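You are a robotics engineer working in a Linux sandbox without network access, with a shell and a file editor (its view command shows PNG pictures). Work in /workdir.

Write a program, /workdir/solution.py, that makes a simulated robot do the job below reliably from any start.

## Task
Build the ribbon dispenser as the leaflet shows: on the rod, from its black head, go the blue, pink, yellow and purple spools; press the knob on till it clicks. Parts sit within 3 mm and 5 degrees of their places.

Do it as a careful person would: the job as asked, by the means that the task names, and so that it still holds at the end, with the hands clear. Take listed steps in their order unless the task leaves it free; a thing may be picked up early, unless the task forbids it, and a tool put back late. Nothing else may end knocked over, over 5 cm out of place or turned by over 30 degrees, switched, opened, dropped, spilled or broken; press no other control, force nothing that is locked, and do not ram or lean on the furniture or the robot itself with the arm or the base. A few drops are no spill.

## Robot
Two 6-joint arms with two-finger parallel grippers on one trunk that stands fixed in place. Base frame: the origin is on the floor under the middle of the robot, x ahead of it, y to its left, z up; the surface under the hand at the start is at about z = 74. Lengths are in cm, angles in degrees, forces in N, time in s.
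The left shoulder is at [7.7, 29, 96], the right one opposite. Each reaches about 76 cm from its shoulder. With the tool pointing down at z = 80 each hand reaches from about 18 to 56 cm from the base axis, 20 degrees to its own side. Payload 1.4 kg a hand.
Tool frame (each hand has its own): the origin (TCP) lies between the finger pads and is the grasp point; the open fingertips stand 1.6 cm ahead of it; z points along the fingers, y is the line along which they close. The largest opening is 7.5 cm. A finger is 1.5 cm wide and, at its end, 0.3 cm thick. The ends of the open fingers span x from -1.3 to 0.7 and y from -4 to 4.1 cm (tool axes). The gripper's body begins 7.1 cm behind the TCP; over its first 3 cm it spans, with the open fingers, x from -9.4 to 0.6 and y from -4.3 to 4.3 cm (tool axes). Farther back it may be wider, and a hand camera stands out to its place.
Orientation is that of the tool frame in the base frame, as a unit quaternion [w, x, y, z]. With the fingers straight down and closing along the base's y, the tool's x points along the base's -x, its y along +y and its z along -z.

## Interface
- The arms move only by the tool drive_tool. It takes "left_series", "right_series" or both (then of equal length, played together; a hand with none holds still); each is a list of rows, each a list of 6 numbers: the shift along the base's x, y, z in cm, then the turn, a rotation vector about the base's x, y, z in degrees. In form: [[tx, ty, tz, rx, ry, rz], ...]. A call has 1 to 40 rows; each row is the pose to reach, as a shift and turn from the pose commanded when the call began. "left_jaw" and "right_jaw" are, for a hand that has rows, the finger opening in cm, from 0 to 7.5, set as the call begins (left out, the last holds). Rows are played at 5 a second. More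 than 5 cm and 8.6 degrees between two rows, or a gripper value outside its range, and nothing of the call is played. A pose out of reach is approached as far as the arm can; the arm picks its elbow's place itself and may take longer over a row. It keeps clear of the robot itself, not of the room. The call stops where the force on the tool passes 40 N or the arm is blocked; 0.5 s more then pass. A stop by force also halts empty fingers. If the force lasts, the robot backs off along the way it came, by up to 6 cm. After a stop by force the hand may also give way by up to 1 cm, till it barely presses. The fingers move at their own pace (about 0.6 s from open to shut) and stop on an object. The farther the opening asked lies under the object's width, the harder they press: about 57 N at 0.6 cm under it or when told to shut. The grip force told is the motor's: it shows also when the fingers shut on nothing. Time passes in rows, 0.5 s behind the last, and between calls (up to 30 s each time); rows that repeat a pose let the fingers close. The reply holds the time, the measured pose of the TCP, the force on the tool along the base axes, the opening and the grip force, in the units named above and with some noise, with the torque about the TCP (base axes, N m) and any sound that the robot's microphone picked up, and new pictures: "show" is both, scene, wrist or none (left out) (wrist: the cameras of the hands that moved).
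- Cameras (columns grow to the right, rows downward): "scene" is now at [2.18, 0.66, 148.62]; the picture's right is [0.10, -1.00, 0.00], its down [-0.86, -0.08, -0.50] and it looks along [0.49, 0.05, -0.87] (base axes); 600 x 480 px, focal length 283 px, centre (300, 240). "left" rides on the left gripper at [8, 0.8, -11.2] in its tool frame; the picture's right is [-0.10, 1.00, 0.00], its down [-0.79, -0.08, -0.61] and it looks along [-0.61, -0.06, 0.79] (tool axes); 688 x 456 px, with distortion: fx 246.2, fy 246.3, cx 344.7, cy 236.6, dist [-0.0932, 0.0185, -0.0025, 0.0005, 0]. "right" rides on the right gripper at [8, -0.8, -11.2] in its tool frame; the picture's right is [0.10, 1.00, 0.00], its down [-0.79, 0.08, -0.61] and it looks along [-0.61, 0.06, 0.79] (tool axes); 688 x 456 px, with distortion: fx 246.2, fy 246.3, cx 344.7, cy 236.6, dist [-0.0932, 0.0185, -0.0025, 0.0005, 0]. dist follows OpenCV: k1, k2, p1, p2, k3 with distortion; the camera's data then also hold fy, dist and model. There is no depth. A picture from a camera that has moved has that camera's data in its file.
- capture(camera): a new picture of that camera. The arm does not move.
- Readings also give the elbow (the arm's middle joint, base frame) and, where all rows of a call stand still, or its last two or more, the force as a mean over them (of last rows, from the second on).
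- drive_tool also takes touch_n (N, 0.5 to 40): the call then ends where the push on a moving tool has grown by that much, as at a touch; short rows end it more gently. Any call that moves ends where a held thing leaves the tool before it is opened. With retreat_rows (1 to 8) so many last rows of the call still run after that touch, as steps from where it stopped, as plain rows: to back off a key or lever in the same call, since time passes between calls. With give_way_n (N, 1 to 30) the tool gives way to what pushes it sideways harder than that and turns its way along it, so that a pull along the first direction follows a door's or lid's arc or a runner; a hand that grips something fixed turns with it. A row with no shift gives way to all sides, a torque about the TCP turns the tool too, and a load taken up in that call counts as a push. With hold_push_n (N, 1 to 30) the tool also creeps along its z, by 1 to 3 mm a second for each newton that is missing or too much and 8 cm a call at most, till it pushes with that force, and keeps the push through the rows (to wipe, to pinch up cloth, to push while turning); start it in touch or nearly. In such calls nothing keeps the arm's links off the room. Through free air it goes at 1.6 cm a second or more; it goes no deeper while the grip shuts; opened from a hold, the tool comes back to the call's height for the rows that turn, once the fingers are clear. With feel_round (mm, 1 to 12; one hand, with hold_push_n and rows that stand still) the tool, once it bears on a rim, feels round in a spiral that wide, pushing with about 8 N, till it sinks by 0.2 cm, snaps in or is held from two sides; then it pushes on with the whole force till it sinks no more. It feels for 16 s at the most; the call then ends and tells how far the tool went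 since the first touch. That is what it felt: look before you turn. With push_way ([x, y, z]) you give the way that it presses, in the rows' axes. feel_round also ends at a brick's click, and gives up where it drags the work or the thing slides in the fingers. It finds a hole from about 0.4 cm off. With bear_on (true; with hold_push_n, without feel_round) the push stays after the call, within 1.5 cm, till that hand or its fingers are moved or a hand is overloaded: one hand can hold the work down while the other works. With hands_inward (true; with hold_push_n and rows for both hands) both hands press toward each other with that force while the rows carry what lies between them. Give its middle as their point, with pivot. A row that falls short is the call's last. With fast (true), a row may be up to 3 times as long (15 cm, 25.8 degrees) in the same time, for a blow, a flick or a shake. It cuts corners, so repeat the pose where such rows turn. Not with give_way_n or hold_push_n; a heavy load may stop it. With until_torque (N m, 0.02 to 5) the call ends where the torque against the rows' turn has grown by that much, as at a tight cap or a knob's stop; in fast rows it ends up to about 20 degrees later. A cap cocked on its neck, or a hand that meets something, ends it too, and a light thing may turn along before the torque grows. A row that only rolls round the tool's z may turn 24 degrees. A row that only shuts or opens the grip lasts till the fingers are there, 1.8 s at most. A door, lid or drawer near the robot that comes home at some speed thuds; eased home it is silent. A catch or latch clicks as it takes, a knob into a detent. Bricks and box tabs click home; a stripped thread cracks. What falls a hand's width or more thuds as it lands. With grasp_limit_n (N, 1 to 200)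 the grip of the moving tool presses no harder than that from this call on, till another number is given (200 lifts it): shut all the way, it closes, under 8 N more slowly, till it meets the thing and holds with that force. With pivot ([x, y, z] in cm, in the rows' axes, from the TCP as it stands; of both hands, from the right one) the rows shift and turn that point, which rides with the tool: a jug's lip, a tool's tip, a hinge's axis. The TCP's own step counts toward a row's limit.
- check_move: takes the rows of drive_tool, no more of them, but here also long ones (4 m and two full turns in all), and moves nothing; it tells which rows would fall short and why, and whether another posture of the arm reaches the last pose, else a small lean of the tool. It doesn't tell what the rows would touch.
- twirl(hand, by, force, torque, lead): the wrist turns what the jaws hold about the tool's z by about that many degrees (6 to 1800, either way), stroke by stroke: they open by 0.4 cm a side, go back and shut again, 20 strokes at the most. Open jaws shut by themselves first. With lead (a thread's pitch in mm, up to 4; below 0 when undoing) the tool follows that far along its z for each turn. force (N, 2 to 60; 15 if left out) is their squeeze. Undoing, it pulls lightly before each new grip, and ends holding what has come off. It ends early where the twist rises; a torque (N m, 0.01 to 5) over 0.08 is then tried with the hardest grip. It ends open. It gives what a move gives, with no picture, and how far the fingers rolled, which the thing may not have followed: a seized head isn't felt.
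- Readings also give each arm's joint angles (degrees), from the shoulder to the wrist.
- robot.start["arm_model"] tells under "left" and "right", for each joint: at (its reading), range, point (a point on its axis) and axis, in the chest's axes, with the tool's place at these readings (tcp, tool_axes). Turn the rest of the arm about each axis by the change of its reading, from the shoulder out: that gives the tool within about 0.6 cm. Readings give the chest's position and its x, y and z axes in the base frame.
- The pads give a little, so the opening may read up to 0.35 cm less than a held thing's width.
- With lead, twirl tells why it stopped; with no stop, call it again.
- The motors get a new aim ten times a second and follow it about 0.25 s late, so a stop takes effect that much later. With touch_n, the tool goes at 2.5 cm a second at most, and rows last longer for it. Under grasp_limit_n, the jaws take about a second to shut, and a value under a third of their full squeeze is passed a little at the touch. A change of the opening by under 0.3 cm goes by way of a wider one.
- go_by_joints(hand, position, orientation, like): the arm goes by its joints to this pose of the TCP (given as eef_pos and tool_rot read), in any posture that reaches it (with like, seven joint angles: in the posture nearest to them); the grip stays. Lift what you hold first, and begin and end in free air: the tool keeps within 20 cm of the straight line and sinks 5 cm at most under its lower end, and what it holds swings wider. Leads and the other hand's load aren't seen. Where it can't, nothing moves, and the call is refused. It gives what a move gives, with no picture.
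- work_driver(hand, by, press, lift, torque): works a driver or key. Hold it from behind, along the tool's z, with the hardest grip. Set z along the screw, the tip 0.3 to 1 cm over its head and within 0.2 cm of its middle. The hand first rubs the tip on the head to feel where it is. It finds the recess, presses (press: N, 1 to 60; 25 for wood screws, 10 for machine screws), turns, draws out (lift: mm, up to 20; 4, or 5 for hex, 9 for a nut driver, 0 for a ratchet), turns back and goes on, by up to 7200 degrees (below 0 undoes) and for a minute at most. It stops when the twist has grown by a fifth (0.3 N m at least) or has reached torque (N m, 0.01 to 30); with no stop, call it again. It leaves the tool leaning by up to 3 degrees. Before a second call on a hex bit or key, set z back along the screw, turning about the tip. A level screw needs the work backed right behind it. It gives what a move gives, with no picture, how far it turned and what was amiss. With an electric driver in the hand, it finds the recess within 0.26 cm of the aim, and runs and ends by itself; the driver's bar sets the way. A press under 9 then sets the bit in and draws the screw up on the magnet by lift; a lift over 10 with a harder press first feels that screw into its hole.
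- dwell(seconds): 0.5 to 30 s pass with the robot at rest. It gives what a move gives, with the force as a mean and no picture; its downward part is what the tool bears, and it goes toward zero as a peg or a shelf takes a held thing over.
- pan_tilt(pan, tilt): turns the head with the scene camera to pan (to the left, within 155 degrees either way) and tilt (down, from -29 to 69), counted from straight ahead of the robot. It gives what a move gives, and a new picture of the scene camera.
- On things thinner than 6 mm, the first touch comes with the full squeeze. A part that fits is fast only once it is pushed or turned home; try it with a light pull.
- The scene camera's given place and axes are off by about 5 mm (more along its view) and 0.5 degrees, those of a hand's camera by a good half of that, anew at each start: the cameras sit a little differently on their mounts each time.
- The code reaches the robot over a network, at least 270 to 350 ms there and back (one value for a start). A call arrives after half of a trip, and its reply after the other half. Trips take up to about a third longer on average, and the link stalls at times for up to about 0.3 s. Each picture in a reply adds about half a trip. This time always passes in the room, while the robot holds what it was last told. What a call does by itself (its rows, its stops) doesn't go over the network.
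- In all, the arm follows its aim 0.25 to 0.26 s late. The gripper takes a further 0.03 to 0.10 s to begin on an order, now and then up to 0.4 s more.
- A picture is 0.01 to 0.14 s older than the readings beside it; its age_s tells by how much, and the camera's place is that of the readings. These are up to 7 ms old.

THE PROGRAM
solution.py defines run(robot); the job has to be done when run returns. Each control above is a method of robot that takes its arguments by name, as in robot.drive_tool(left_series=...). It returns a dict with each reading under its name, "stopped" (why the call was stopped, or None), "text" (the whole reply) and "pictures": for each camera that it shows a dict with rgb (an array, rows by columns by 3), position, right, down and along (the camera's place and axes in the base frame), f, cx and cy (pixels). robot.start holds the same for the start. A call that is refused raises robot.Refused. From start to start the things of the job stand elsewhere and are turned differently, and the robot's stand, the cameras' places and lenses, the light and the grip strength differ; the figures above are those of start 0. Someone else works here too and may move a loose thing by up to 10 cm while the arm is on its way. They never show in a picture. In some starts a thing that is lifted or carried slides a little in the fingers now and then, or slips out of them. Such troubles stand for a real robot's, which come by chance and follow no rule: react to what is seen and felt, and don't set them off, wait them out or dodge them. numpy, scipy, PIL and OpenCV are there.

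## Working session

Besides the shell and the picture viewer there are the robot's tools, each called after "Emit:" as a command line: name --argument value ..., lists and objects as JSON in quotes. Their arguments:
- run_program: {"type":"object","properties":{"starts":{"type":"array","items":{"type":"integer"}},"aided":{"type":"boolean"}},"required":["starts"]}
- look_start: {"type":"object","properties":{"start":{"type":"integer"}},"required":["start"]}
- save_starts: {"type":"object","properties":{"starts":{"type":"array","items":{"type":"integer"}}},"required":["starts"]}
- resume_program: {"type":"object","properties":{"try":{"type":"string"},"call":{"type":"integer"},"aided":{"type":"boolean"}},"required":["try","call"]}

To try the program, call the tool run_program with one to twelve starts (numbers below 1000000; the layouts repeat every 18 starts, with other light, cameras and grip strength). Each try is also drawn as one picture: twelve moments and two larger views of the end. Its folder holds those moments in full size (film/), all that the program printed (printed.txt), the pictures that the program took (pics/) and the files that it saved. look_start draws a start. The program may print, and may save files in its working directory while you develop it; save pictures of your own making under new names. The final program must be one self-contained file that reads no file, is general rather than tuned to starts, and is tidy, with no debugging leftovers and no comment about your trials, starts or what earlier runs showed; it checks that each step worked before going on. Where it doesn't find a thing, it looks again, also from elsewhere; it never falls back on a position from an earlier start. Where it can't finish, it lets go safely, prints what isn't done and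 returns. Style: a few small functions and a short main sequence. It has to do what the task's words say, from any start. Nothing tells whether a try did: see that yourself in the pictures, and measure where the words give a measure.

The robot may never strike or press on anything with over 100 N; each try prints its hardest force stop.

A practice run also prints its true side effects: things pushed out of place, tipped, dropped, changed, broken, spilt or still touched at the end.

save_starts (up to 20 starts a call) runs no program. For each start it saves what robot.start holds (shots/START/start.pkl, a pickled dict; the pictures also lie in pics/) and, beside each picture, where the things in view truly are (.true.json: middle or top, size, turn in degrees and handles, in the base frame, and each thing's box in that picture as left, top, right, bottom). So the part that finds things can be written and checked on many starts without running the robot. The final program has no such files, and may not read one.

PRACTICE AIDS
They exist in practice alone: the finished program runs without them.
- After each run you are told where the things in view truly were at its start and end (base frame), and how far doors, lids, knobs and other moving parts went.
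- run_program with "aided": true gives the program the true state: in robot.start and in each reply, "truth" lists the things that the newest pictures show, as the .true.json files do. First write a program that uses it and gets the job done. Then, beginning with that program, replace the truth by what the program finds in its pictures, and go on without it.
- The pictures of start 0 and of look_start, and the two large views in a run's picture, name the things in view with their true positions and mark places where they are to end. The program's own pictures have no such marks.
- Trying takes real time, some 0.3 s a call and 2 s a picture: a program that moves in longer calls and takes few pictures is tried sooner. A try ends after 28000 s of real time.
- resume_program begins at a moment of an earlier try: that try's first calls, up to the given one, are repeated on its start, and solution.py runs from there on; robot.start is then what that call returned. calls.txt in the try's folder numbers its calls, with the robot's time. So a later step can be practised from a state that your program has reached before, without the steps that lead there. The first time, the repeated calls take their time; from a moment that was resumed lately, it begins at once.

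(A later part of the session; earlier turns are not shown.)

```bash
cd /workdir; W=125 dev/sm 026_start1 026_start5 026_start7 026_start10 | sed -E 's/ cpu[0-9]+.*\|/ |/; s/ True call//'
```

```text
== 026_start1
55:STEP 0 survey 13 t80 | 
97:set_upright: the upright is not where it should be
108: FOLLOW base 312 .05 .05 [0 0 0 0 0 0]
112: FOLLOW base 254 .07 .74 [-2.33 -1.17 0 -.03 -.04 1.98]
134:set_upright: the upright is not where it should be
183:set_upright: the upright is not where it should be
198: FOLLOW base 87 .22 .80 [-.72 .01 0 0 0 -2.91]
201: FOLLOW upright 107 .17 .17 [0 0 0 0 0 0]
203:set_upright: the upright is no longer where it was
204:GAVE UP
== 026_start5
27: FOLLOW upright 98 .15 .45 [-.12 -.97 .03 -.39 .94 .01]
28: FOLLOW upright 116 .26 .60 [-.36 -.72 .08 .67 2.24 .1]
43: FOLLOW upright 91 .28 .60 [-.23 -.83 .07 -11.55 2.18 -4.17]
58:STEP 0 survey 13 t80 | 
62: FOLLOW upright 138 .14 .65 [.09 .75 -.19 .73 .87 -1.52]
64:set_upright: the upright is no longer where it was
115:set_upright: the upright is not where it should be
126: FOLLOW base 321 .06 .06 [0 0 0 0 0 0]
130: FOLLOW base 169 .08 .69 [-1.51 -.96 0 .01 0 1.03]
164: [85] drive_tool ['the left tool went since the first touch: [.17, -.01, -1.32]', 'stopped in row 3 (left hand): it sank 
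172:STEP 1 set_upright 89 t264 | R-6.1
203:STEP 2 set_upright 111 t336 | L6.0 R-6.1
237:STEP 3 set_spool 136 t439 | L6.0 R-6.1 bl1.5
272:STEP 4 set_spool 163 t545 | L6.1 R-6.1 bl4.3 pi1.3
310:STEP 5 set_spool 192 t654 | L6.1 R-6.1 bl4.3 pi1.7 ye-1.3
350:STEP 6 set_spool 221 t757 | L6.1 R-6.2 bl4.3 pi1.7 ye-1.2
355:GAUGE [4.3, 1.74, -1.16, -4.2] L6.1 R-6.2 bl4.3 pi1.7 ye-1.2 pu-4.2
376:GAUGE [4.3, 1.38, -1.22, -4.18] L6.1 R-6.2 bl4.3 pi1.4 ye-1.3 pu-4.2
377:STEP 7 space_spools 242 t830 | L6.1 R-6.2 bl4.3 pi1.4 ye-
447:STEP 8 set_rod 290 t956 | L6.1 R-6.1 bl4.2 pi1.4 y
485: [321] drive_tool ['heard: snap']
490:STEP 9 set_knob 326 t1064 | L5.9 R-5.9 bl4
496:GAUGE [4.1, 1.38, -1.24, -4.06] L6.1 R-5.9 bl4.1 pi1.4 ye-1.2 pu-4.1 l rod.5 knob-7.4
497:STEP 10 space_spools 329 t1080 | L6.1 R-5.
549:STEP 11 set_handle 369 t1174 | L6.1
555:GAUGE [4.1, 1.38, -1.24, -4.02] L6.1 R-6.1 bl4.1 pi1.4 ye-1.2 pu-4.0 l rod.4 andle.0 knob-7.5
556:STEP 12 space_spools 372 t1186 | L6.
563:The dispenser is built.
== 026_start7
52:STEP 0 survey 12 t72 | 
86: [38] drive_tool ['the left tool went since the first touch: [-.06, -.1, -1.47]', 'stopped in row 3 (left hand): it sank a
94:STEP 1 set_upright 42 t145 | L-6.1
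129:STEP 2 set_upright 68 t224 | L-6.1
137: FOLLOW blue spool 168 .00 .78 [-.78 -4.55 0 -.2 .03 -.03]
139:set_spool: the blue spool is no longer where it was
186:STEP 3 set_spool 106 t391 | L-6.1 bl1.5
221:STEP 4 set_spool 132 t482 | L-6.1 bl4.3 pi1.5
262:STEP 5 set_spool 163 t594 | L-6.1 bl4.3 pi1.5 ye-1.2
300:STEP 6 set_spool 193 t696 | L-6.1 bl4.3 pi1.5 ye-1.2 pu-4
306: FOLLOW rod 86 .19 .19 [0 0 0 0 0 0]
308:GAUGE [4.2, 1.52, -1.18, -4.1] L-6.1 bl4.3 pi1.5 ye-1.2 pu-4.1
336: FOLLOW rod 92 .21 .21 [0 0 0 0 0 0]
338:GAUGE [4.2, 1.5, -1.6, -4.22] L-6.1 bl4.3 pi1.5 ye-1.6 pu-4.2
363: FOLLOW rod 92 .21 .21 [0 0 0 0 0 0]
365:GAUGE [4.2, 1.56, -1.66, -4.3] L-6.1 bl4.3 pi1.5 ye-1.7 pu-4.3
384: FOLLOW rod 91 .25 .25 [0 0 0 0 0 0]
386:GAUGE [4.2, 1.52, -1.4, -4.28] L-6.1 bl4.3 pi1.5 ye-1.4 pu-4.3
387:STEP 7 space_spools 253 t906 | L-6.1 bl4.3 pi1.5 ye-1.4 p
457:STEP 8 set_rod 301 t1032 | L-6.1 bl4.2 pi1.5 ye-1.
494: [331] drive_tool ['heard: snap']
499:STEP 9 set_knob 336 t1132 | L-5.9 bl3.9 pi
505:GAUGE [3.94, 1.38, -1.4, -4.02] L-5.9 bl4.0 pi1.4 ye-1.4 pu-4.0 l rod.5 knob-7.4
527:GAUGE [4.02, 1.32, -1.38, -4.02] L-5.9 bl4.1 pi1.4 ye-1.4 pu-4.0 l rod.5 knob-7.4
528:STEP 10 space_spools 358 t1214 | L-5.9 bl4
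563:STEP 11 set_handle 386 t1289 | L-6.1
569:GAUGE [4.06, 1.36, -1.42, -4.02] L-6.1 bl4.1 pi1.4 ye-1.4 pu-4.0 l rod.4 andle.0 knob-7.5
570:STEP 12 space_spools 389 t1300 | L-6
577:The dispenser is built.
== 026_start10
55:STEP 0 survey 13 t82 |
96:STEP 1 set_upright 42 t160 | L-6.1
135:STEP 2 set_upright 71 t244 | L-6.1
174:STEP 3 set_spool 100 t345 | L-6.1 bl1.5
212:STEP 4 set_spool 128 t443 | L-6.1 bl4.0 pi1.4
248:STEP 5 set_spool 157 t553 | L-6.1 bl4.0 pi1.4 ye-1.3
291:STEP 6 set_spool 188 t652 | L-6.2 bl4.0 pi1.4 ye-1.3 pu-4
296:GAUGE [4.02, 1.46, -1.28, -4.14] L-6.2 bl4.0 pi1.4 ye-1.3 pu-4.1
297:STEP 7 space_spools 190 t660 | L-6.2 bl4.0 pi1.4 ye-1.3 p
372:STEP 8 set_rod 241 t790 | L-6.1 bl4.2 pi1.4 ye-1.3
409: [271] drive_tool ['heard: snap']
414:STEP 9 set_knob 276 t893 | L-6.1 bl4.2 pi1
420:GAUGE [4.14, 1.42, -1.32, -4.1] L-6.1 bl4.2 pi1.4 ye-1.3 pu-4.1 l rod.3 knob-7.6
421:STEP 10 space_spools 279 t909 | L-6.1 bl4.
453:STEP 11 set_handle 305 t983 | L-6.1 
459:GAUGE [4.18, 1.44, -1.24, -4.02] L-6.1 bl4.2 pi1.4 ye-1.3 pu-4.1 l rod.3 andle.0 knob-7.6
460:STEP 12 space_spools 308 t994 | L-6.
467:The dispenser is built.
```

```bash
cd /workdir && dev/lg 026_start1 56 100 | cut -c1-200; dev/lg 026_start5 108 115 | cut -c1-260
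```

```text
set_upright upright
pick upright 
 [15] r drive 49 t92 lag [-.14 .1 .2 .14 .31 .26] w2.62 [0 0 2]
 [16] look r [-.46 .03 -.76 -1.2 .14 .06] boar 197/.78 base 251/.88 upri 96/.51
 [17] r drive 16 t97 lag [.07 .09 .21 .29 -.16 -.01] w2.62 [-1 -1 1]
 [18] look r [-.01 .1 .01 -.03 .09 .12] boar 207/.76 base 254/.83 upri 75/.63
 [19] r drive 10 t101 lag [-.02 -.05 -.22 -.26 .3 .08] w2.62 [1 2 1]
 [20] r grip 2 t102 lag [0 -.03 -.12 -.14 .16 .04] w.91 [0 0 0]
 [21] r drive 24 t108 lag [-.21 -.13 .01 .05 .26 -.12] w.91 [0 0 -1]
 [22] look r [-.24 .06 .1 .27 .14 .01] boar 237/.77 base 292/.87 upri 77/.54
watch left 
 [23] l drive 38 t118 lag [.06 .19 .09 .34 -.05 .06] w.70 [0 0 0]
 [24] look l [-.46 .33 -.11 .52 .33 -.12] boar 135/.69 base 287/.78 base 287/.78 upri 51/.59
 [25] r drive 12 t122 lag [-.03 0 -.07 -.19 .15 .13] w.91 [-1 -1 0]
 [26] look r [.04 -.17 -.01 .05 -.06 -.01] boar 236/.78 base 291/.82 upri 74/.65
 [27] look l [0 -.01 .01 .03 -.04 .09] boar 135/.68 base 282/.78 righ 0/.00 upri 53/.64
 miss uprigh [.01 .23 .06 .13 -.35 .06]
 [28] r drive 10 t127 lag [.02 -.03 -.08 .14 -.01 -.07] w.91 [0 -1 -1]
 [29] look r [-.06 .19 -.02 .04 .11 .17] boar 233/.78 base 301/.82 upri 74/.56
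 [30] look l [-.01 0 0 -.01 .07 -.14] boar 135/.70 base 283/.78 righ 0/.00 upri 52/.65
 miss uprigh [.02 -.09 .09 -.15 -.04 .11]
 [31] r drive 11 t132 lag [-.18 -.01 -.14 -.16 .14 .01] w.91 [0 1 1]
 [32] look r [.04 -.06 -.03 .01 -.01 -.15] boar 228/.79 base 288/.78 upri 74/.60
 [33] look l [.01 -.03 0 -.02 .01 -.02] boar 135/.69 base 277/.77 righ 0/.00 upri 53/.55
 miss uprigh [.17 .11 .19 .31 -.12 .12]
 [34] r drive 10 t136 lag [-.05 -.05 -.14 .05 .02 -.08] w.91 [0 -1 0]
 [35] look r [-.06 .03 .03 -.04 .01 .12] boar 229/.78 base 297/.81 upri 76/.51
 [36] look l [.01 -.02 0 -.01 -.08 .14] boar 134/.69 base 277/.78 righ 0/.00 upri 52/.55
 miss uprigh [.17 0 .15 .11 -.28 -.15]
 [37] r drive 10 t140 lag [-.17 -.1 -.17 .02 .39 -.16] w.91 [1 -1 0]
 [38] look r [-.04 .05 0 .03 -.02 .12] boar 229/.78 base 293/.83 upri 75/.51
 [39] look l [0 -.02 0 -.02 -.03 .01] boar 133/.69 base 277/.78 righ 0/.00 upri 54/.53
 miss uprigh [.19 .02 .16 -.01 -.04 .06]
 [40] r drive 10 t145 lag [-.09 -.03 -.06 .07 .05 .09] w.91 [0 1 0]
 [41] look r [.02 -.08 0 -.04 .03 -.13] boar 229/.79 base 299/.81 upri 76/.56
 [42] look l [-.01 -.01 0 0 -.01 0] boar 132/.69 base 277/.77 righ 0/.00 upri 50/.47
 miss uprigh [.03 .11 .04 0 .19 .08]
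 [43] drive_tool ['the right tool went since the first touch: [-.06, -.02, -.04]']
 [43] r set_upright 3 t165 lag [-.25 .23 -1.96 .41 -5.71 -.91] w.91 [-2 0 8]
 [44] look l [-.01 0 0 -.02 -.01 -.05] boar 131/.67 base 275/.77 righ 0/.00 upri 50/.36
 miss uprigh [-.41 -.15 .26 -.35 5.64 1.31]
set_upright: the upright is not where it should be
recover 
 [45] l grip 2 t167 lag [.09 .06 .01 .21 -.15 -.1] w1.68 [0 0 0]
 [46] l drive 3 t168 lag [.21 .02 .16 .13 -.41 -.12] w1.68 [-1 1 0]
 [49] look l [-.04 -.04 .07 .02 -.05 -.06] boar 195/.78 base 292/.83 upri 69/.46
 [50] look r [.01 .01 0 0 .01 .02] boar 144/.74 base 131/.71 left 0/.00 upri 61/.53
 miss uprigh [-.11 .03 -.11 .1 .53 -.09]
 [51] drive_tool ['the left tool went since the first touch: [.03, -.02, -.12]']
 [51] l set_upright 3 t183 lag [-.35 -.3 -2.01 -.59 -4.45 -.02] w.91 [0 1 8]
 [52] look r [0 .02 .01 .03 .02 .04] boar 144/.74 base 114/.69 left 0/.00 upri 50/.33
 miss uprigh [-.24 .45 .3 .52 4.88 .09]
set_upright: the upright is not where it should be
```

```bash
cd /workdir && for r in 1 5 7 10; do dev/lg 026_start$r | grep -A3 'first touch' | grep -v look | sed -E "s/drive_tool \['the (left|right) tool went since the first touch://; s/stopped in row 3//" | cut -c1-130; done
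```

```text
 [43]  [-.06, -.02, -.04]']
 [43] r set_upright 3 t165 lag [-.25 .23 -1.96 .41 -5.71 -.91] w.91 [-2 0 8]
 miss uprigh [-.41 -.15 .26 -.35 5.64 1.31]
--
 [65]  [-.02, -.06, -.1]']
 [65] r set_upright 3 t239 lag [.41 .14 -.6 .8 -6 -.71] w.91 [-2 -1 8]
 miss uprigh [-1.14 -.11 -1.12 -.83 6.24 1.06]
--
 [99]  [.01, .01, -.15]']
 [99] r set_upright 3 t323 lag [.36 .29 -.72 -.31 -6.09 -1.18] w.91 [-2 -2 8]
 miss uprigh [-1.13 -.09 -.97 .46 6.1 1.63]
 [51]  [.03, -.02, -.12]']
 [51] l set_upright 3 t183 lag [-.35 -.3 -2.01 -.59 -4.45 -.02] w.91 [0 1 8]
 miss uprigh [-.24 .45 .3 .52 4.88 .09]
--
 [85]  [.17, -.01, -1.32]', ' (left hand): it sank and bears again, or is held from two sides; the commanded pose is now the measu
 [85] l set_upright 3 t259 lag [.29 .08 -1.64 .33 .44 1.09] w.91 [-4 1 7]
 miss uprigh [-.16 -.23 0 -.56 -.49 -1.17]
--
 [107]  [.01, -.04, -.03]']
 [107] l set_upright 3 t331 lag [-.19 -.23 -1.77 .1 -1.69 -.36] w.91 [0 1 8]
 miss uprigh [-.02 .21 .15 -.38 1.4 .12]
 [38]  [-.06, -.1, -1.47]', ' (left hand): it sank and bears again, or is held from two sides; the commanded pose is now the measu
 [38] l set_upright 3 t140 lag [-.1 -.11 -1.8 -.62 -1.02 -.46] w.90 [0 0 7]
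 miss uprigh [-.18 -.22 0 .46 1.27 -.09]
--
 [64]  [-.01, -.04, .0]']
 [64] l set_upright 3 t218 lag [-.08 -.17 -1.72 .21 -.23 -.47] w.90 [0 0 8]
 miss uprigh [-.04 -.06 -.02 -.4 .28 .3]
 [38]  [.01, -.03, -.02]']
 [38] l set_upright 3 t154 lag [-.06 -.05 -1.67 -.38 .02 -.11] w.90 [0 0 8]
 miss uprigh [.02 -.06 -.03 .17 -.13 .01]
--
 [67]  [.01, -.01, -.01]']
 [67] l set_upright 3 t238 lag [-.06 -.13 -1.69 -.24 .1 -.2] w.90 [0 0 8]
 miss uprigh [-.04 0 -.04 .19 .06 .02]
```

```bash
cd /workdir && ls && wc -l src/*.py && cat solution.py && cat dev/go dev/sm dev/lg
```

```text
dev
m0.png
m1.png
pics
runs
shots
solution.py
src
start0
truth_all.txt
v.png
  178 src/a_geometry.py
   83 src/b_shapes.py
  240 src/c_tracker.py
   58 src/d_kinematics.py
  188 src/e_arm.py
  155 src/f_job.py
  176 src/g_find.py
  103 src/h_choose.py
  155 src/i_handle.py
  227 src/j_steps.py
   40 src/k_main.py
 1603 total
import sys; sys.path.insert(0,"/workdir/dev")
import dbg
def run(robot):
    dbg.go(robot,troubles=3)
#!/bin/bash
printf 'import sys; sys.path.insert(0,"/workdir/dev")\nimport dbg\ndef run(robot):\n    dbg.go(robot,%s)\n' "$1" > /workdir/solution.py
#!/bin/bash
for r in "$@"; do echo "== $r"; /workdir/dev/lg $r | grep -nE "^[a-zA-Z_ ]+:|STEP|GAUGE|heard|FOLLOW|stop|reach|GAVE|built${X:+|$X}" | sed -E 's/False(-?[0-9])/R\1/g; s/tTrue/L/g; s/ base-?\.0//' | cut -c1-${W:-130}; done
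#!/bin/bash
# lg RUN [from] [to]: compact log
f=/workdir/runs/$1/log.txt
sed -n "${2:-1},${3:-\$}p" $f | sed -E 's/\[ +/[/g; s/ +\]/]/g; s/([^0-9])0\.([0-9])/\1.\2/g; s/-0\.([] ])/0\1/g; s/([0-9])\.([] ])/\1\2/g' | tr -s ' '
```

```bash
cd /workdir && cat src/a_geometry.py src/b_shapes.py src/c_tracker.py
```

```text
"""Builds the ribbon dispenser. Lengths are in cm, angles in degrees, poses are 4 x 4 matrices."""
import collections
import contextlib
import itertools
import re

import cv2
import numpy as np
from numpy.linalg import inv, norm
from scipy.spatial import ConvexHull
from scipy.spatial.distance import cdist
from scipy.spatial.transform import Rotation

X, Y, Z = np.eye(3)


# ---------------------------------------------------------------- poses and solids

def shift(x=0.0, y=0.0, z=0.0):
    pose = np.eye(4)
    pose[:3, 3] = x, y, z
    return pose


def turn(x=0.0, y=0.0, z=0.0):
    pose = np.eye(4)
    pose[:3, :3] = cv2.Rodrigues(np.radians([x, y, z]))[0]
    return pose


def step(six):
    """The pose made of a shift and a rotation vector."""
    return shift(*six[:3]) @ turn(*six[3:])


def pose_of(place, axes):
    pose = shift(*place)
    pose[:3, :3] = Rotation.from_matrix(np.transpose(axes)).as_matrix()
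    return pose


def rotvec(pose):
    return Rotation.from_matrix(pose[:3, :3]).as_rotvec(degrees=True)


def between(a, b):
    """The shift and turn, in the base's axes, that lead from pose a to pose b."""
    return np.r_[b[:3, 3] - a[:3, 3], rotvec(b @ inv(a))]


def moved(pose, six):
    """The pose after a shift and a turn in the base's axes."""
    new = turn(*six[3:]) @ pose
    new[:3, 3] = pose[:3, 3] + six[:3]
    return new


def apply(pose, points):
    return np.asarray(points) @ pose[:3, :3].T + pose[:3, 3]


def unit(v):
    return v / (norm(v, axis=-1, keepdims=True) + 1e-12)


def angle(a, b):
    return np.degrees(np.arccos(np.clip(unit(a) @ unit(b), -1, 1)))


class Hull:
    """A convex solid with flat faces."""

    def __init__(self, corners, paint, spacing=0.3):
        corners = np.array(corners, float)
        hull = ConvexHull(corners)
        self.paint = paint
        self.planes = np.unique(hull.equations.round(6) + 0.0, axis=0)
        on = np.abs(corners @ self.planes[:, :3].T + self.planes[:, 3]) < 1e-4
        rows = []
        for i, j in itertools.combinations(sorted(hull.vertices), 2):
            faces = np.flatnonzero(on[i] & on[j])
            if len(faces) == 2:
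                way = corners[j] - corners[i]
                count = int(norm(way) / spacing + 0.5)
                rows += [[*(corners[i] + way * (k + 0.5) / count), *unit(way), *faces] for k in range(count)]
        rows = np.array(rows)
        self.points, self.ways, self.faces = rows[:, :3], rows[:, 3:6], rows[:, 6:].astype(int)
        self.skin = np.vstack([corners, self.points])

    def distance(self, points):
        return (points @ self.planes[:, :3].T + self.planes[:, 3]).max(1)

    def hit(self, eye, rays):
        """How far along each ray the solid begins, and its normal there."""
        slope = rays @ self.planes[:, :3].T + 1e-12
        far = -(self.planes[:, :3] @ eye + self.planes[:, 3]) / slope
        entries = np.where(slope < 0, far, -np.inf)
        enter, leave = entries.max(1), np.where(slope > 0, far, np.inf).min(1)
        return np.where((enter < leave) & (enter > 0), enter, np.inf), self.planes[entries.argmax(1), :3]

    def edges(self, eye):
        """Points on the edges that face the eye, and the edges' directions."""
        facing = (self.planes[:, :3] @ eye + self.planes[:, 3] > 0)[self.faces].any(1)
        return self.points[facing], self.ways[facing]


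class Drum:
    """A cylinder that runs from low to high along one of its part's axes."""

    def __init__(self, radius, low, high, paint, axis=Z, at=(0, 0, 0)):
        self.radius, self.half, self.paint, self.axis = radius, (high - low) / 2, paint, axis
        self.middle = at + axis * (low + high) / 2
        phases = np.linspace(0, 2 * np.pi, max(20, int(radius * 20)), endpoint=False)[:, None]
        self.spokes = np.cos(phases) * np.roll(axis, 1) + np.sin(phases) * np.roll(axis, 2)
        self.spine = self.middle + np.arange(0.15 - self.half, self.half - 0.1, 0.25)[:, None] * axis
        levels = np.linspace(-self.half, self.half, int(self.half * 2) + 2)
        self.skin = np.vstack([self.middle + axis * level + radius * self.spokes[::2] for level in levels])

    def distance(self, points):
        along = (points - self.middle) @ self.axis
        across = norm(points - self.middle - along[:, None] * self.axis, axis=1)
        return np.maximum(np.abs(along) - self.half, across - self.radius)

    def hit(self, eye, rays):
        level, slope = (eye - self.middle) @ self.axis, rays @ self.axis + 1e-12
        start, flat = eye - self.middle - level * self.axis, rays - slope[:, None] * self.axis
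        a, b = (flat * flat).sum(1) + 1e-12, flat @ start
        root = np.sqrt(np.maximum(b * b - a * (start @ start - self.radius ** 2), 0))
        wall, cap = (-b - root) / a, -level / slope - self.half / np.abs(slope)
        enter = np.maximum(wall, cap)
        leave = np.minimum((root - b) / a, cap + 2 * self.half / np.abs(slope))
        normals = np.where((wall > cap)[:, None], unit(start + flat * wall[:, None]),
                           -np.sign(slope)[:, None] * self.axis)
        return np.where((enter < leave) & (enter > 0), enter, np.inf), normals

    def edges(self, eye):
        level = (eye - self.middle) @ self.axis
        flat = eye - self.middle - level * self.axis
        cos = min(self.radius / (norm(flat) + 1e-9), 1)
        points, ways = [], []
        for side in (1, -1):
            near = (self.spokes @ flat > self.radius) & (self.half > 0.1)
            spokes = self.spokes[near | (side * level > self.half)]
            points.append(self.middle + side * self.half * self.axis + self.radius * spokes)
            ways.append(np.cross(spokes, self.axis))
            if cos < 1:
                flank = cos * unit(flat) + side * np.sqrt(1 - cos * cos) * np.cross(self.axis, unit(flat))
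                points.append(self.spine + self.radius * flank)
                ways.append(np.tile(self.axis, (len(self.spine), 1)))
        return np.vstack(points), np.vstack(ways)


class Ball:
    def __init__(self, radius, middle, paint):
        self.radius, self.middle, self.paint = radius, middle, paint
        self.skin = middle + radius * np.vstack([np.eye(3), -np.eye(3)])

    def distance(self, points):
        return norm(points - self.middle, axis=1) - self.radius

    def hit(self, eye, rays):
        start = eye - self.middle
        a, b = (rays * rays).sum(1), rays @ start
        square = b * b - a * (start @ start - self.radius ** 2)
        enter = (-b - np.sqrt(np.abs(square))) / a
        return np.where((square > 0) & (enter > 0), enter, np.inf), unit(start + rays * enter[:, None])

    def edges(self, eye):
        view = unit(eye - self.middle)
        side, phases = unit(np.cross(view, X + Y / 3)), np.linspace(0, 2 * np.pi, 16, endpoint=False)[:, None]
        spokes = np.cos(phases) * side + np.sin(phases) * np.cross(view, side)
        return self.middle + self.radius * spokes, np.cross(spokes, view)


def box(xs, ys, zs, paint, spacing=0.3):
    """A box; a single number stands for that far to both sides."""
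    spans = [(-s, s) if np.isscalar(s) else s for s in (xs, ys, zs)]
    return Hull(list(itertools.product(*spans)), paint, spacing)
# ---------------------------------------------------------------- the kit and the hands

COLOURS = ("blue", "pink", "yellow", "purple")
PAINT = {"board": (165, 147, 120), "beech": (155, 129, 99), "walnut": (105, 75, 58), "slot": (95, 75, 52),
         "pit": (35, 28, 26), "white": (215, 212, 212), "steel": (150, 150, 150), "black": (42, 42, 44),
         "red": (162, 60, 58), "blue": (85, 110, 172), "pink": (197, 118, 143), "yellow": (195, 170, 76),
         "purple": (120, 84, 150), "table": (117, 145, 138)}
TABLE, BOARD_THICK = 74.0, 0.6
HOLDER_X, HOLDER_YS, ROD_REST = 3.5, (16.5, 22.5), (-5.8, 29.5, 2.0)
BASE_TOP, SLOT_Y, SLOT_FLOOR = 2.2, 6.1, 0.8
UPRIGHT_TOP, PEG_TOP, HOLE_Z = 8.9, 10.4, 4.4
AXIS_Z, CRADLE_Z, SPOOL_WIDE, SPOOL_YS = SLOT_FLOOR + HOLE_Z, 5.12, 2.6, (4.2, 1.4, -1.4, -4.2)
HEAD_Y, HEAD, ROD_STEP, ROD_END, KNOB_Y, HANDLE_Z = 6.7, 1.8, 13.4, 14.5, -7.6, 10.3


def board_shape():
    """The origin is in the middle of the top; the ledge is at the far side."""
    solids = [box(10.5, 34, (-BOARD_THICK, 0), "board", 0.8), box((9.7, 10.5), 34, (0, 2.4), "beech", 0.8)]
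    solids += [box((HOLDER_X - 4, HOLDER_X + 4), (y - 1.55, y + 1.55), (0, 1.35), "beech", 0.5) for y in HOLDER_YS]
    return solids + [box((-7.7, -4.3), (y - 0.5, y + 0.5), (0, 1.7), "unseen") for y in (19, 28)]


def base_shape():
    solids = [box(4.2, 8.5, (0.15, BASE_TOP), "beech", 0.4)]
    for side in (1, -1):
        solids.append(box((side * 1.5, side * 2.3), 5.4, (BASE_TOP, 3.0), "beech", 0.4))
        solids.append(box(2.56, (side * SLOT_Y - 0.55, side * SLOT_Y + 0.55), (BASE_TOP - 0.1, BASE_TOP + 0.005),
                          "slot", 0.25))
    return solids


def upright_shape():
    return [box(2.5, 0.5, (0, UPRIGHT_TOP), "walnut"), Drum(0.4, UPRIGHT_TOP, PEG_TOP - 0.4, "beech"),
            Ball(0.4, Z * (PEG_TOP - 0.4), "beech"), Drum(0.47, -0.505, 0.505, "bore", Y, Z * HOLE_Z)]


def spool_shape(colour):
    return [Drum(2.38, -1.28, 1.28, colour), Drum(2.6, 1.28, 1.3, colour), Drum(2.6, -1.3, -1.28, colour),
            Drum(1.62, -1.305, 1.305, "white"), Drum(0.64, -1.31, 1.31, "pit")]


def rod_shape():
    """The origin is under the head; z runs to the tip."""
    return [Drum(1.19, -HEAD, 0, "black"), Drum(0.4, 0, ROD_STEP, "steel"),
            Drum(0.28, ROD_STEP, ROD_END - 0.28, "steel"), Ball(0.28, Z * (ROD_END - 0.28), "steel")]


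def knob_shape():
    """The hole opens toward -z."""
    return [Drum(1.2, -0.9, 0.9, "red"), Drum(0.3, -0.905, 0, "pit")]


def handle_shape():
    return [box(1.0, 7.4, 0.6, "walnut")] + [Drum(0.48, -0.605, 0.605, "bore", Z, Y * y) for y in (SLOT_Y, -SLOT_Y)]


def finger_shape(side):
    """The origin is on the pad."""
    tip = [(0.6, 0, 1.6), (-0.6, 0, 1.7), (0.6, 0.14, 1.6), (-0.6, 0.14, 1.7)]
    waist = [(0.63, 0, -1.0), (-2.63, 0, -1.0), (0.63, 0.62, -1.0), (-2.63, 0.62, -1.0)]
    knuckle = [(0.7, 0, -4.7), (-5.5, 0, -4.7), (0.7, 2.04, -4.7), (-5.5, 2.04, -4.7)]
    brace = [(-5.7, 0, -3.2), (-5.7, 1.2, -3.2), (-5.7, 0, -6.6), (-5.7, 2.4, -6.6), (-5.7, 2.4, -4.7)]
    heel = [(-9.9, y, z) for y in (0, 0.8) for z in (-4.7, -6.6)]
    pieces = [(tip + waist, "black", 0.3), (waist + knuckle, "black", 0.3), (tip[1::2] + brace, "air", 0.6),
              (brace + heel, "air", 0.8)]
    return ([Hull(np.array(corners) * (1, side, 1), *look) for corners, *look in pieces]
            + [box((-6.4, 0.8), (0, side * 2.4), (-6.6, -4.6), "unseen", 0.8)])


def palm_shape(camera):
    """The gripper's body and motor, and the camera on its stalk."""
    cube = np.array(list(itertools.product((-1, 1), repeat=3)))
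    stalk = np.vstack([apply(camera, -0.8 * Z) + 0.5 * cube, (-2, 0, -13) + 0.5 * cube])
    return [box((-9.4, 0.7), 4.7, (-9.6, -6.6), "unseen", 1.0), Drum(3.0, -20, -9.6, "unseen", Z, -4.4 * X),
            box((-2.4, 0.7), 4.7, (-6.6, -6.0), "unseen", 1.0),
            Hull(apply(camera, 1.3 * (cube - 0.6 * Z)), "air", 1.3), Hull(stalk, "air", 1.0)]


def surroundings_shape():
    """The table, and the room behind and beside the board that is left to other things."""
    behind = [(x, y, z) for x, z in ((12, 0), (20, 28), (40, 0), (40, 28)) for y in (-60, 60)]
    return [box(40, 70, (-5, -BOARD_THICK), "unseen", 20), Hull(behind, "air", 20),
            box(25, (-70, -38), (-1, 4.5), "air", 20)]
# ---------------------------------------------------------------- seeing

class Frame:
    """A rigid thing whose pose is kept relative to its parent's."""

    def __init__(self, name, parent, local, shape, index):
        self.name, self.parent, self.local, self.shape = name, parent, local, shape
        self.index = np.arange(6 * index, 6 * index + 6)
        self.shown, self.match = 0, 0.0  # how much edge the last picture should show, and the share found
        self.home, self.twins, self.rests, self.grips, self.pinched = None, [], [], [], 0.0
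        self.skin = np.vstack([solid.skin for solid in shape] or [np.zeros((0, 3))])

    @property
    def pose(self):
        return self.local if self.parent is None else self.parent.pose @ self.local

    @property
    def place(self):
        return self.pose[:3, 3]

    def rides_on(self, other):
        return self is other or (self.parent is not None and self.parent.rides_on(other))


class Picture:
    def __init__(self, data):
        self.rgb = cv2.GaussianBlur(data["rgb"].astype(np.float32), (0, 0), 0.6)
        self.focal = np.array([data["f"], data.get("fy", data["f"])])
        self.centre = np.array([data["cx"], data["cy"]])
        self.lens = np.array(data.get("dist", np.zeros(5)), float)

    def pixels(self, flat):
        """From the ideal image plane at distance 1 to pixels."""
        k1, k2, p1, p2, k3 = self.lens
        x, y = flat[..., 0], flat[..., 1]
        r = x * x + y * y
        gain = 1 + r * (k1 + r * (k2 + r * k3))
        bent = np.stack([x * gain + 2 * p1 * x * y + p2 * (r + 2 * x * x),
                         y * gain + 2 * p2 * x * y + p1 * (r + 2 * y * y)], -1)
        return bent * self.focal + self.centre

    def inside(self, flat):
        pixels = self.pixels(np.clip(flat, -3, 3))
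        return ((pixels > 4) & (pixels < np.array(self.rgb.shape[1::-1]) - 5)).all(-1)

    def sample(self, flat):
        return cv2.remap(self.rgb, self.pixels(flat).astype(np.float32), None, cv2.INTER_LINEAR,
                         borderMode=cv2.BORDER_REPLICATE)


TINT = np.array([[0.2, 1, 0], [0.2, -1, 1], [0.2, 0, -1]])  # from log RGB to brightness and two hues


def cast(frames, eye, rays):
    """For each ray, how far it gets and the tint that it should meet (nan if unknown)."""
    depth, tint = np.full(len(rays), np.inf), np.full((len(rays), 3), np.nan)
    for frame in frames:
        pose = frame.pose
        own_eye, own_rays = apply(inv(pose), eye), rays @ pose[:3, :3]
        ways = unit(own_rays)
        for solid in (solid for solid in frame.shape if solid.paint != "air"):
            low, high = solid.skin.min(0), solid.skin.max(0)
            middle = (low + high) / 2 - own_eye
            near = np.flatnonzero(middle @ middle - (ways @ middle) ** 2 < (norm(high - low) / 2 + 0.1) ** 2)
            far, normals = solid.hit(own_eye, own_rays[near])
            first = far < depth[near]
            light = 0.5 * (np.maximum(normals[first] @ pose[2, :3], -0.3) - 1)
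            depth[near[first]] = far[first]
            tint[near[first]] = (np.log(PAINT.get(solid.paint, [np.nan] * 3)) + light[:, None]) @ TINT
    return depth, tint


class Edges:
    """The model's edges that a camera should see, each with the likeliest edges near it in the picture."""

    def __init__(self, frames, camera, picture, only=None):
        self.frames, self.camera, self.picture, self.focal = frames, camera, picture, picture.focal[0]
        pose = camera.pose
        self.eye, self.axes = pose[:3, 3], pose[:3, :3]
        rows = np.vstack([np.zeros((0, 8)), *self.outlines(only)])
        seen = (rows[:, :3] - self.eye) @ self.axes
        keep = (seen[:, 2] > 1) & picture.inside(seen[:, :2] / np.maximum(seen[:, 2:], 1))
        rows, seen = rows[keep], seen[keep]
        flat, ways = seen[:, :2] / seen[:, 2:], rows[:, 3:6] @ self.axes
        along = ways[:, :2] - flat * ways[:, 2:]
        across = unit(along)[:, ::-1] * (1, -1)
        rays = np.vstack([np.c_[flat + across * off / self.focal, np.ones(len(flat))] for off in (0, 1.5, -1.5)])
        depth, tint = cast(frames, self.eye, rays @ self.axes.T)
        depth, tint = depth.reshape(3, -1), tint.reshape(3, -1, 3)
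        keep = (depth[0] > seen[:, 2] - 0.06) & (depth.min(0) > seen[:, 2] - 1.0)
        keep &= ~(norm(tint[1] - tint[2], axis=1) < 0.12)
        self.points, self.owner, self.solid = rows[keep, :3], rows[keep, 6].astype(int), rows[keep, 7].astype(int)
        self.ways = rows[keep, 3:6]
        self.flat, self.across, self.depth = flat[keep], across[keep], seen[keep, 2]
        self.weight = np.minimum(norm(along[keep], axis=1) * 0.1 * self.focal / self.depth, 1)
        self.expected = np.nan_to_num(tint[1] - tint[2])[keep]
        self.offsets, self.quality = np.zeros((2, len(self.flat), 1))

    def outlines(self, only):
        """Rows of point, direction and owner; with only, of the frames that it moves against the camera."""
        for number, frame in enumerate(self.frames):
            if only and frame.rides_on(only) == self.camera.rides_on(only):
                continue
            if frame.name == "finger" and (frame.pinched or frame.parent is not self.camera.parent):
                continue
            pose = frame.pose
            for k, solid in enumerate(frame.shape):
                if solid.paint not in ("unseen", "air"):
                    points, ways = solid.edges(apply(inv(pose), self.eye))
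                    yield np.c_[apply(pose, points), ways @ pose[:3, :3].T, np.tile((number, k), (len(points), 1))]

    def measure(self, reach):
        """Finds the offsets in pixels of the best colour steps across each edge, and how well they suit it."""
        if not len(self.flat):
            return self
        picture, expected = self.picture, self.expected
        offsets = np.arange(-reach - 2, reach + 3)
        line = self.flat[:, None] + self.across[:, None] * offsets[:, None] / self.focal
        along = (self.across[:, ::-1] * (1, -1))[:, None] / self.focal
        colours = np.mean([picture.sample(line + along * off) for off in (-1.3, 0, 1.3)], 0)
        rise, level = colours[:, 2:] - colours[:, :-2], colours[:, 2:-2] + 12
        size = norm(rise, axis=2)
        before, here, after = size[:, :-2], size[:, 1:-1], size[:, 2:]
        change = (rise[:, 1:-1] / level) @ TINT
        agree = np.where(norm(expected, axis=1)[:, None] > 0.12, (unit(change) * unit(expected)[:, None]).sum(2), 0.5)
        strength = norm(change, axis=2) / (0.04 + 0.08 * norm(expected, axis=1))[:, None]
        quality = (here >= before) * (here > after) * np.clip(agree * 1.5, 0, 1) * (1 - np.exp(-strength ** 2))
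        quality *= 1 - np.exp(-(here / 7) ** 2)
        exact = offsets[2:-2] + 0.5 * (after - before) / np.maximum(2 * here - before - after, 1e-6)
        best = np.argsort(-quality, axis=1)[:, :2 + reach // 5]
        self.offsets, self.quality = np.take_along_axis(exact, best, 1), np.take_along_axis(quality, best, 1)
        return self

    def slopes(self, frame):
        """How many pixels each edge moves for a shift or turn of the frame in its own axes."""
        sign = np.array([f.rides_on(frame) - self.camera.rides_on(frame) for f in self.frames])[self.owner]
        pull = np.c_[self.across, -(self.across * self.flat).sum(1)] @ self.axes.T
        pull *= (sign * self.focal / self.depth)[:, None]
        pose = frame.pose
        return np.c_[pull @ pose[:3, :3], np.radians(np.cross(self.points - pose[:3, 3], pull) @ pose[:3, :3])]

    def nearest(self, moves, width):
        """The offset that each edge takes as its own once it has moved, and the trust in it."""
        trust = self.quality * np.exp(-0.5 * np.minimum(((self.offsets - moves[:, None]) / width) ** 2, 50))
        rows, best = np.arange(len(moves)), trust.argmax(1)
        return np.clip(self.offsets[rows, best], -99, 99), trust[rows, best]

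    def search(self, slopes, root, random, count):
        """The step of one frame that lays most edges on the picture's; root is that of the step's covariance."""
        slopes = slopes @ root
        rows = random.permutation(np.flatnonzero(slopes.any(1)))[:300]
        if len(rows) < 8:
            return np.zeros(6)
        slopes, offsets = slopes[rows], self.offsets[rows].astype(np.float32)
        quality = (self.quality[rows] * self.weight[rows, None]).astype(np.float32)
        tries = random.normal(size=(count, 6)) * np.linspace(0, 1.5, count)[:, None]
        for width in np.geomspace(max(1.0, 0.4 * norm(slopes, axis=1).mean()), 0.9, 7):
            miss = offsets - (tries @ slopes.T).astype(np.float32)[..., None]
            trust = quality * np.exp(-0.5 * np.minimum((miss / np.float32(width)) ** 2, 50))
            score = trust.max(2).sum(1) - 0.5 * (tries ** 2).sum(1)
            trust /= (0.3 + trust.sum(2, keepdims=True)) * width ** 2 * 4
            stiffness = (slopes.T * trust.sum(2)[:, None]) @ slopes + np.eye(6)
            tries += np.linalg.solve(stiffness, ((trust * miss).sum(2) @ slopes - tries)[..., None])[..., 0]
        return root @ tries[score.argmax()]


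class Scene:
    """All frames with the joint uncertainty of their poses: a Kalman filter fed by edges in pictures."""

    def __init__(self):
        self.frames, self.spread, self.random = [], np.zeros((0, 0)), np.random.default_rng(0)

    def add(self, name, parent, local, shape=(), doubt=(0, 0)):
        frame = Frame(name, parent, local, shape, len(self.frames))
        self.frames.append(frame)
        self.spread = np.pad(self.spread, (0, 6))
        self.loosen(frame, doubt)
        return frame

    def loosen(self, frame, doubt, axes=None):
        """Adds doubt (cm and degrees, one value or three of each) along the frame's axes or those of a pose."""
        root = np.diag(np.r_[np.ones(3) * doubt[0], np.ones(3) * doubt[1]])
        if axes is not None:
            own = inv(frame.pose) @ axes
            lever = np.radians(np.cross(own[:3, 3], own[:3, :3].T).T)
            root = np.block([[own[:3, :3], lever], [np.zeros((3, 3)), own[:3, :3]]]) @ root
        self.spread[np.ix_(frame.index, frame.index)] += root @ root.T

    def put(self, frame, parent, pose, doubt, axes=None):
        """Forgets what was known of the frame's pose and begins anew."""
        frame.parent, frame.local = parent, inv(parent.pose) @ pose
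        self.spread[frame.index] = self.spread[:, frame.index] = 0
        self.loosen(frame, doubt, axes)

    def nudge(self, origins, steps):
        for frame, origin in zip(self.frames, origins):
            frame.local = origin @ step(steps[frame.index])

    def seek(self, frame, camera, picture, tries=1):
        """Shifts the frame alone onto the picture, and tells what share of the edges that it moves is there."""
        origin, found = frame.local, []
        root = np.linalg.cholesky(self.spread[np.ix_(frame.index, frame.index)] + 1e-10 * np.eye(6))
        for attempt in range(tries):
            frame.local = origin @ step(root @ self.random.normal(size=6) * np.sqrt(attempt) * 0.5)
            for share in np.array([1, 0.35, 0.12]) * (1 + 0.1 * attempt):
                edges = Edges(self.frames, camera, picture, frame)
                slopes = edges.slopes(frame)
                reach = int(min(4 + 2.5 * share * norm(slopes @ root, axis=1).max(initial=0), 70))
                change = edges.measure(reach).search(slopes, root * share, self.random, 10 + reach)
                frame.local = frame.local @ step(change)
                if reach < 16:
                    break
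            found.append((edges.weight @ edges.nearest(slopes @ change, 1.0)[1] / (edges.weight.sum() + 1), frame.local))
            if found[-1][0] > 0.45 or (attempt == 0 and edges.weight.sum() < 15):
                break
        best = max(found, key=lambda f: f[0])
        match, frame.local = best if best[0] > found[0][0] + 0.1 else found[0]
        return match

    def fit(self, camera, picture, unsure=(), tries=1):
        """Lays the model on the picture: first each unsure frame by a wide search, then all together."""
        origins, steps = [f.local for f in self.frames], np.zeros(len(self.spread))
        for frame in unsure:
            origin = frame.local
            self.seek(frame, camera, picture, tries)
            steps[frame.index] = change = between(np.eye(4), inv(origin) @ frame.local)
            self.spread[np.ix_(frame.index, frame.index)] += 0.2 * np.outer(change, change)
        for widths in ((2.5, 2.0, 1.5, 1.2, 1.0), (1.2, 1.0, 0.8, 0.7, 0.7)):
            edges, start = Edges(self.frames, camera, picture).measure(5), steps
            slopes = np.hstack([edges.slopes(frame) for frame in self.frames])
            for width in widths:
                offsets, trust = edges.nearest(slopes @ (steps - start), width)
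                weighted = slopes.T * trust * edges.weight / (1.5 * width) ** 2
                spread = np.linalg.solve(np.eye(len(steps)) + self.spread @ (weighted @ slopes), self.spread)
                steps = spread @ (weighted @ (offsets + slopes @ start))
            self.nudge(origins, steps)
        self.spread = (spread + spread.T) / 2
        for number, frame in enumerate(self.frames):
            weight = edges.weight * (edges.owner == number)
            frame.shown, frame.match = weight.sum(), weight @ trust / (weight.sum() + 1e-9)
```

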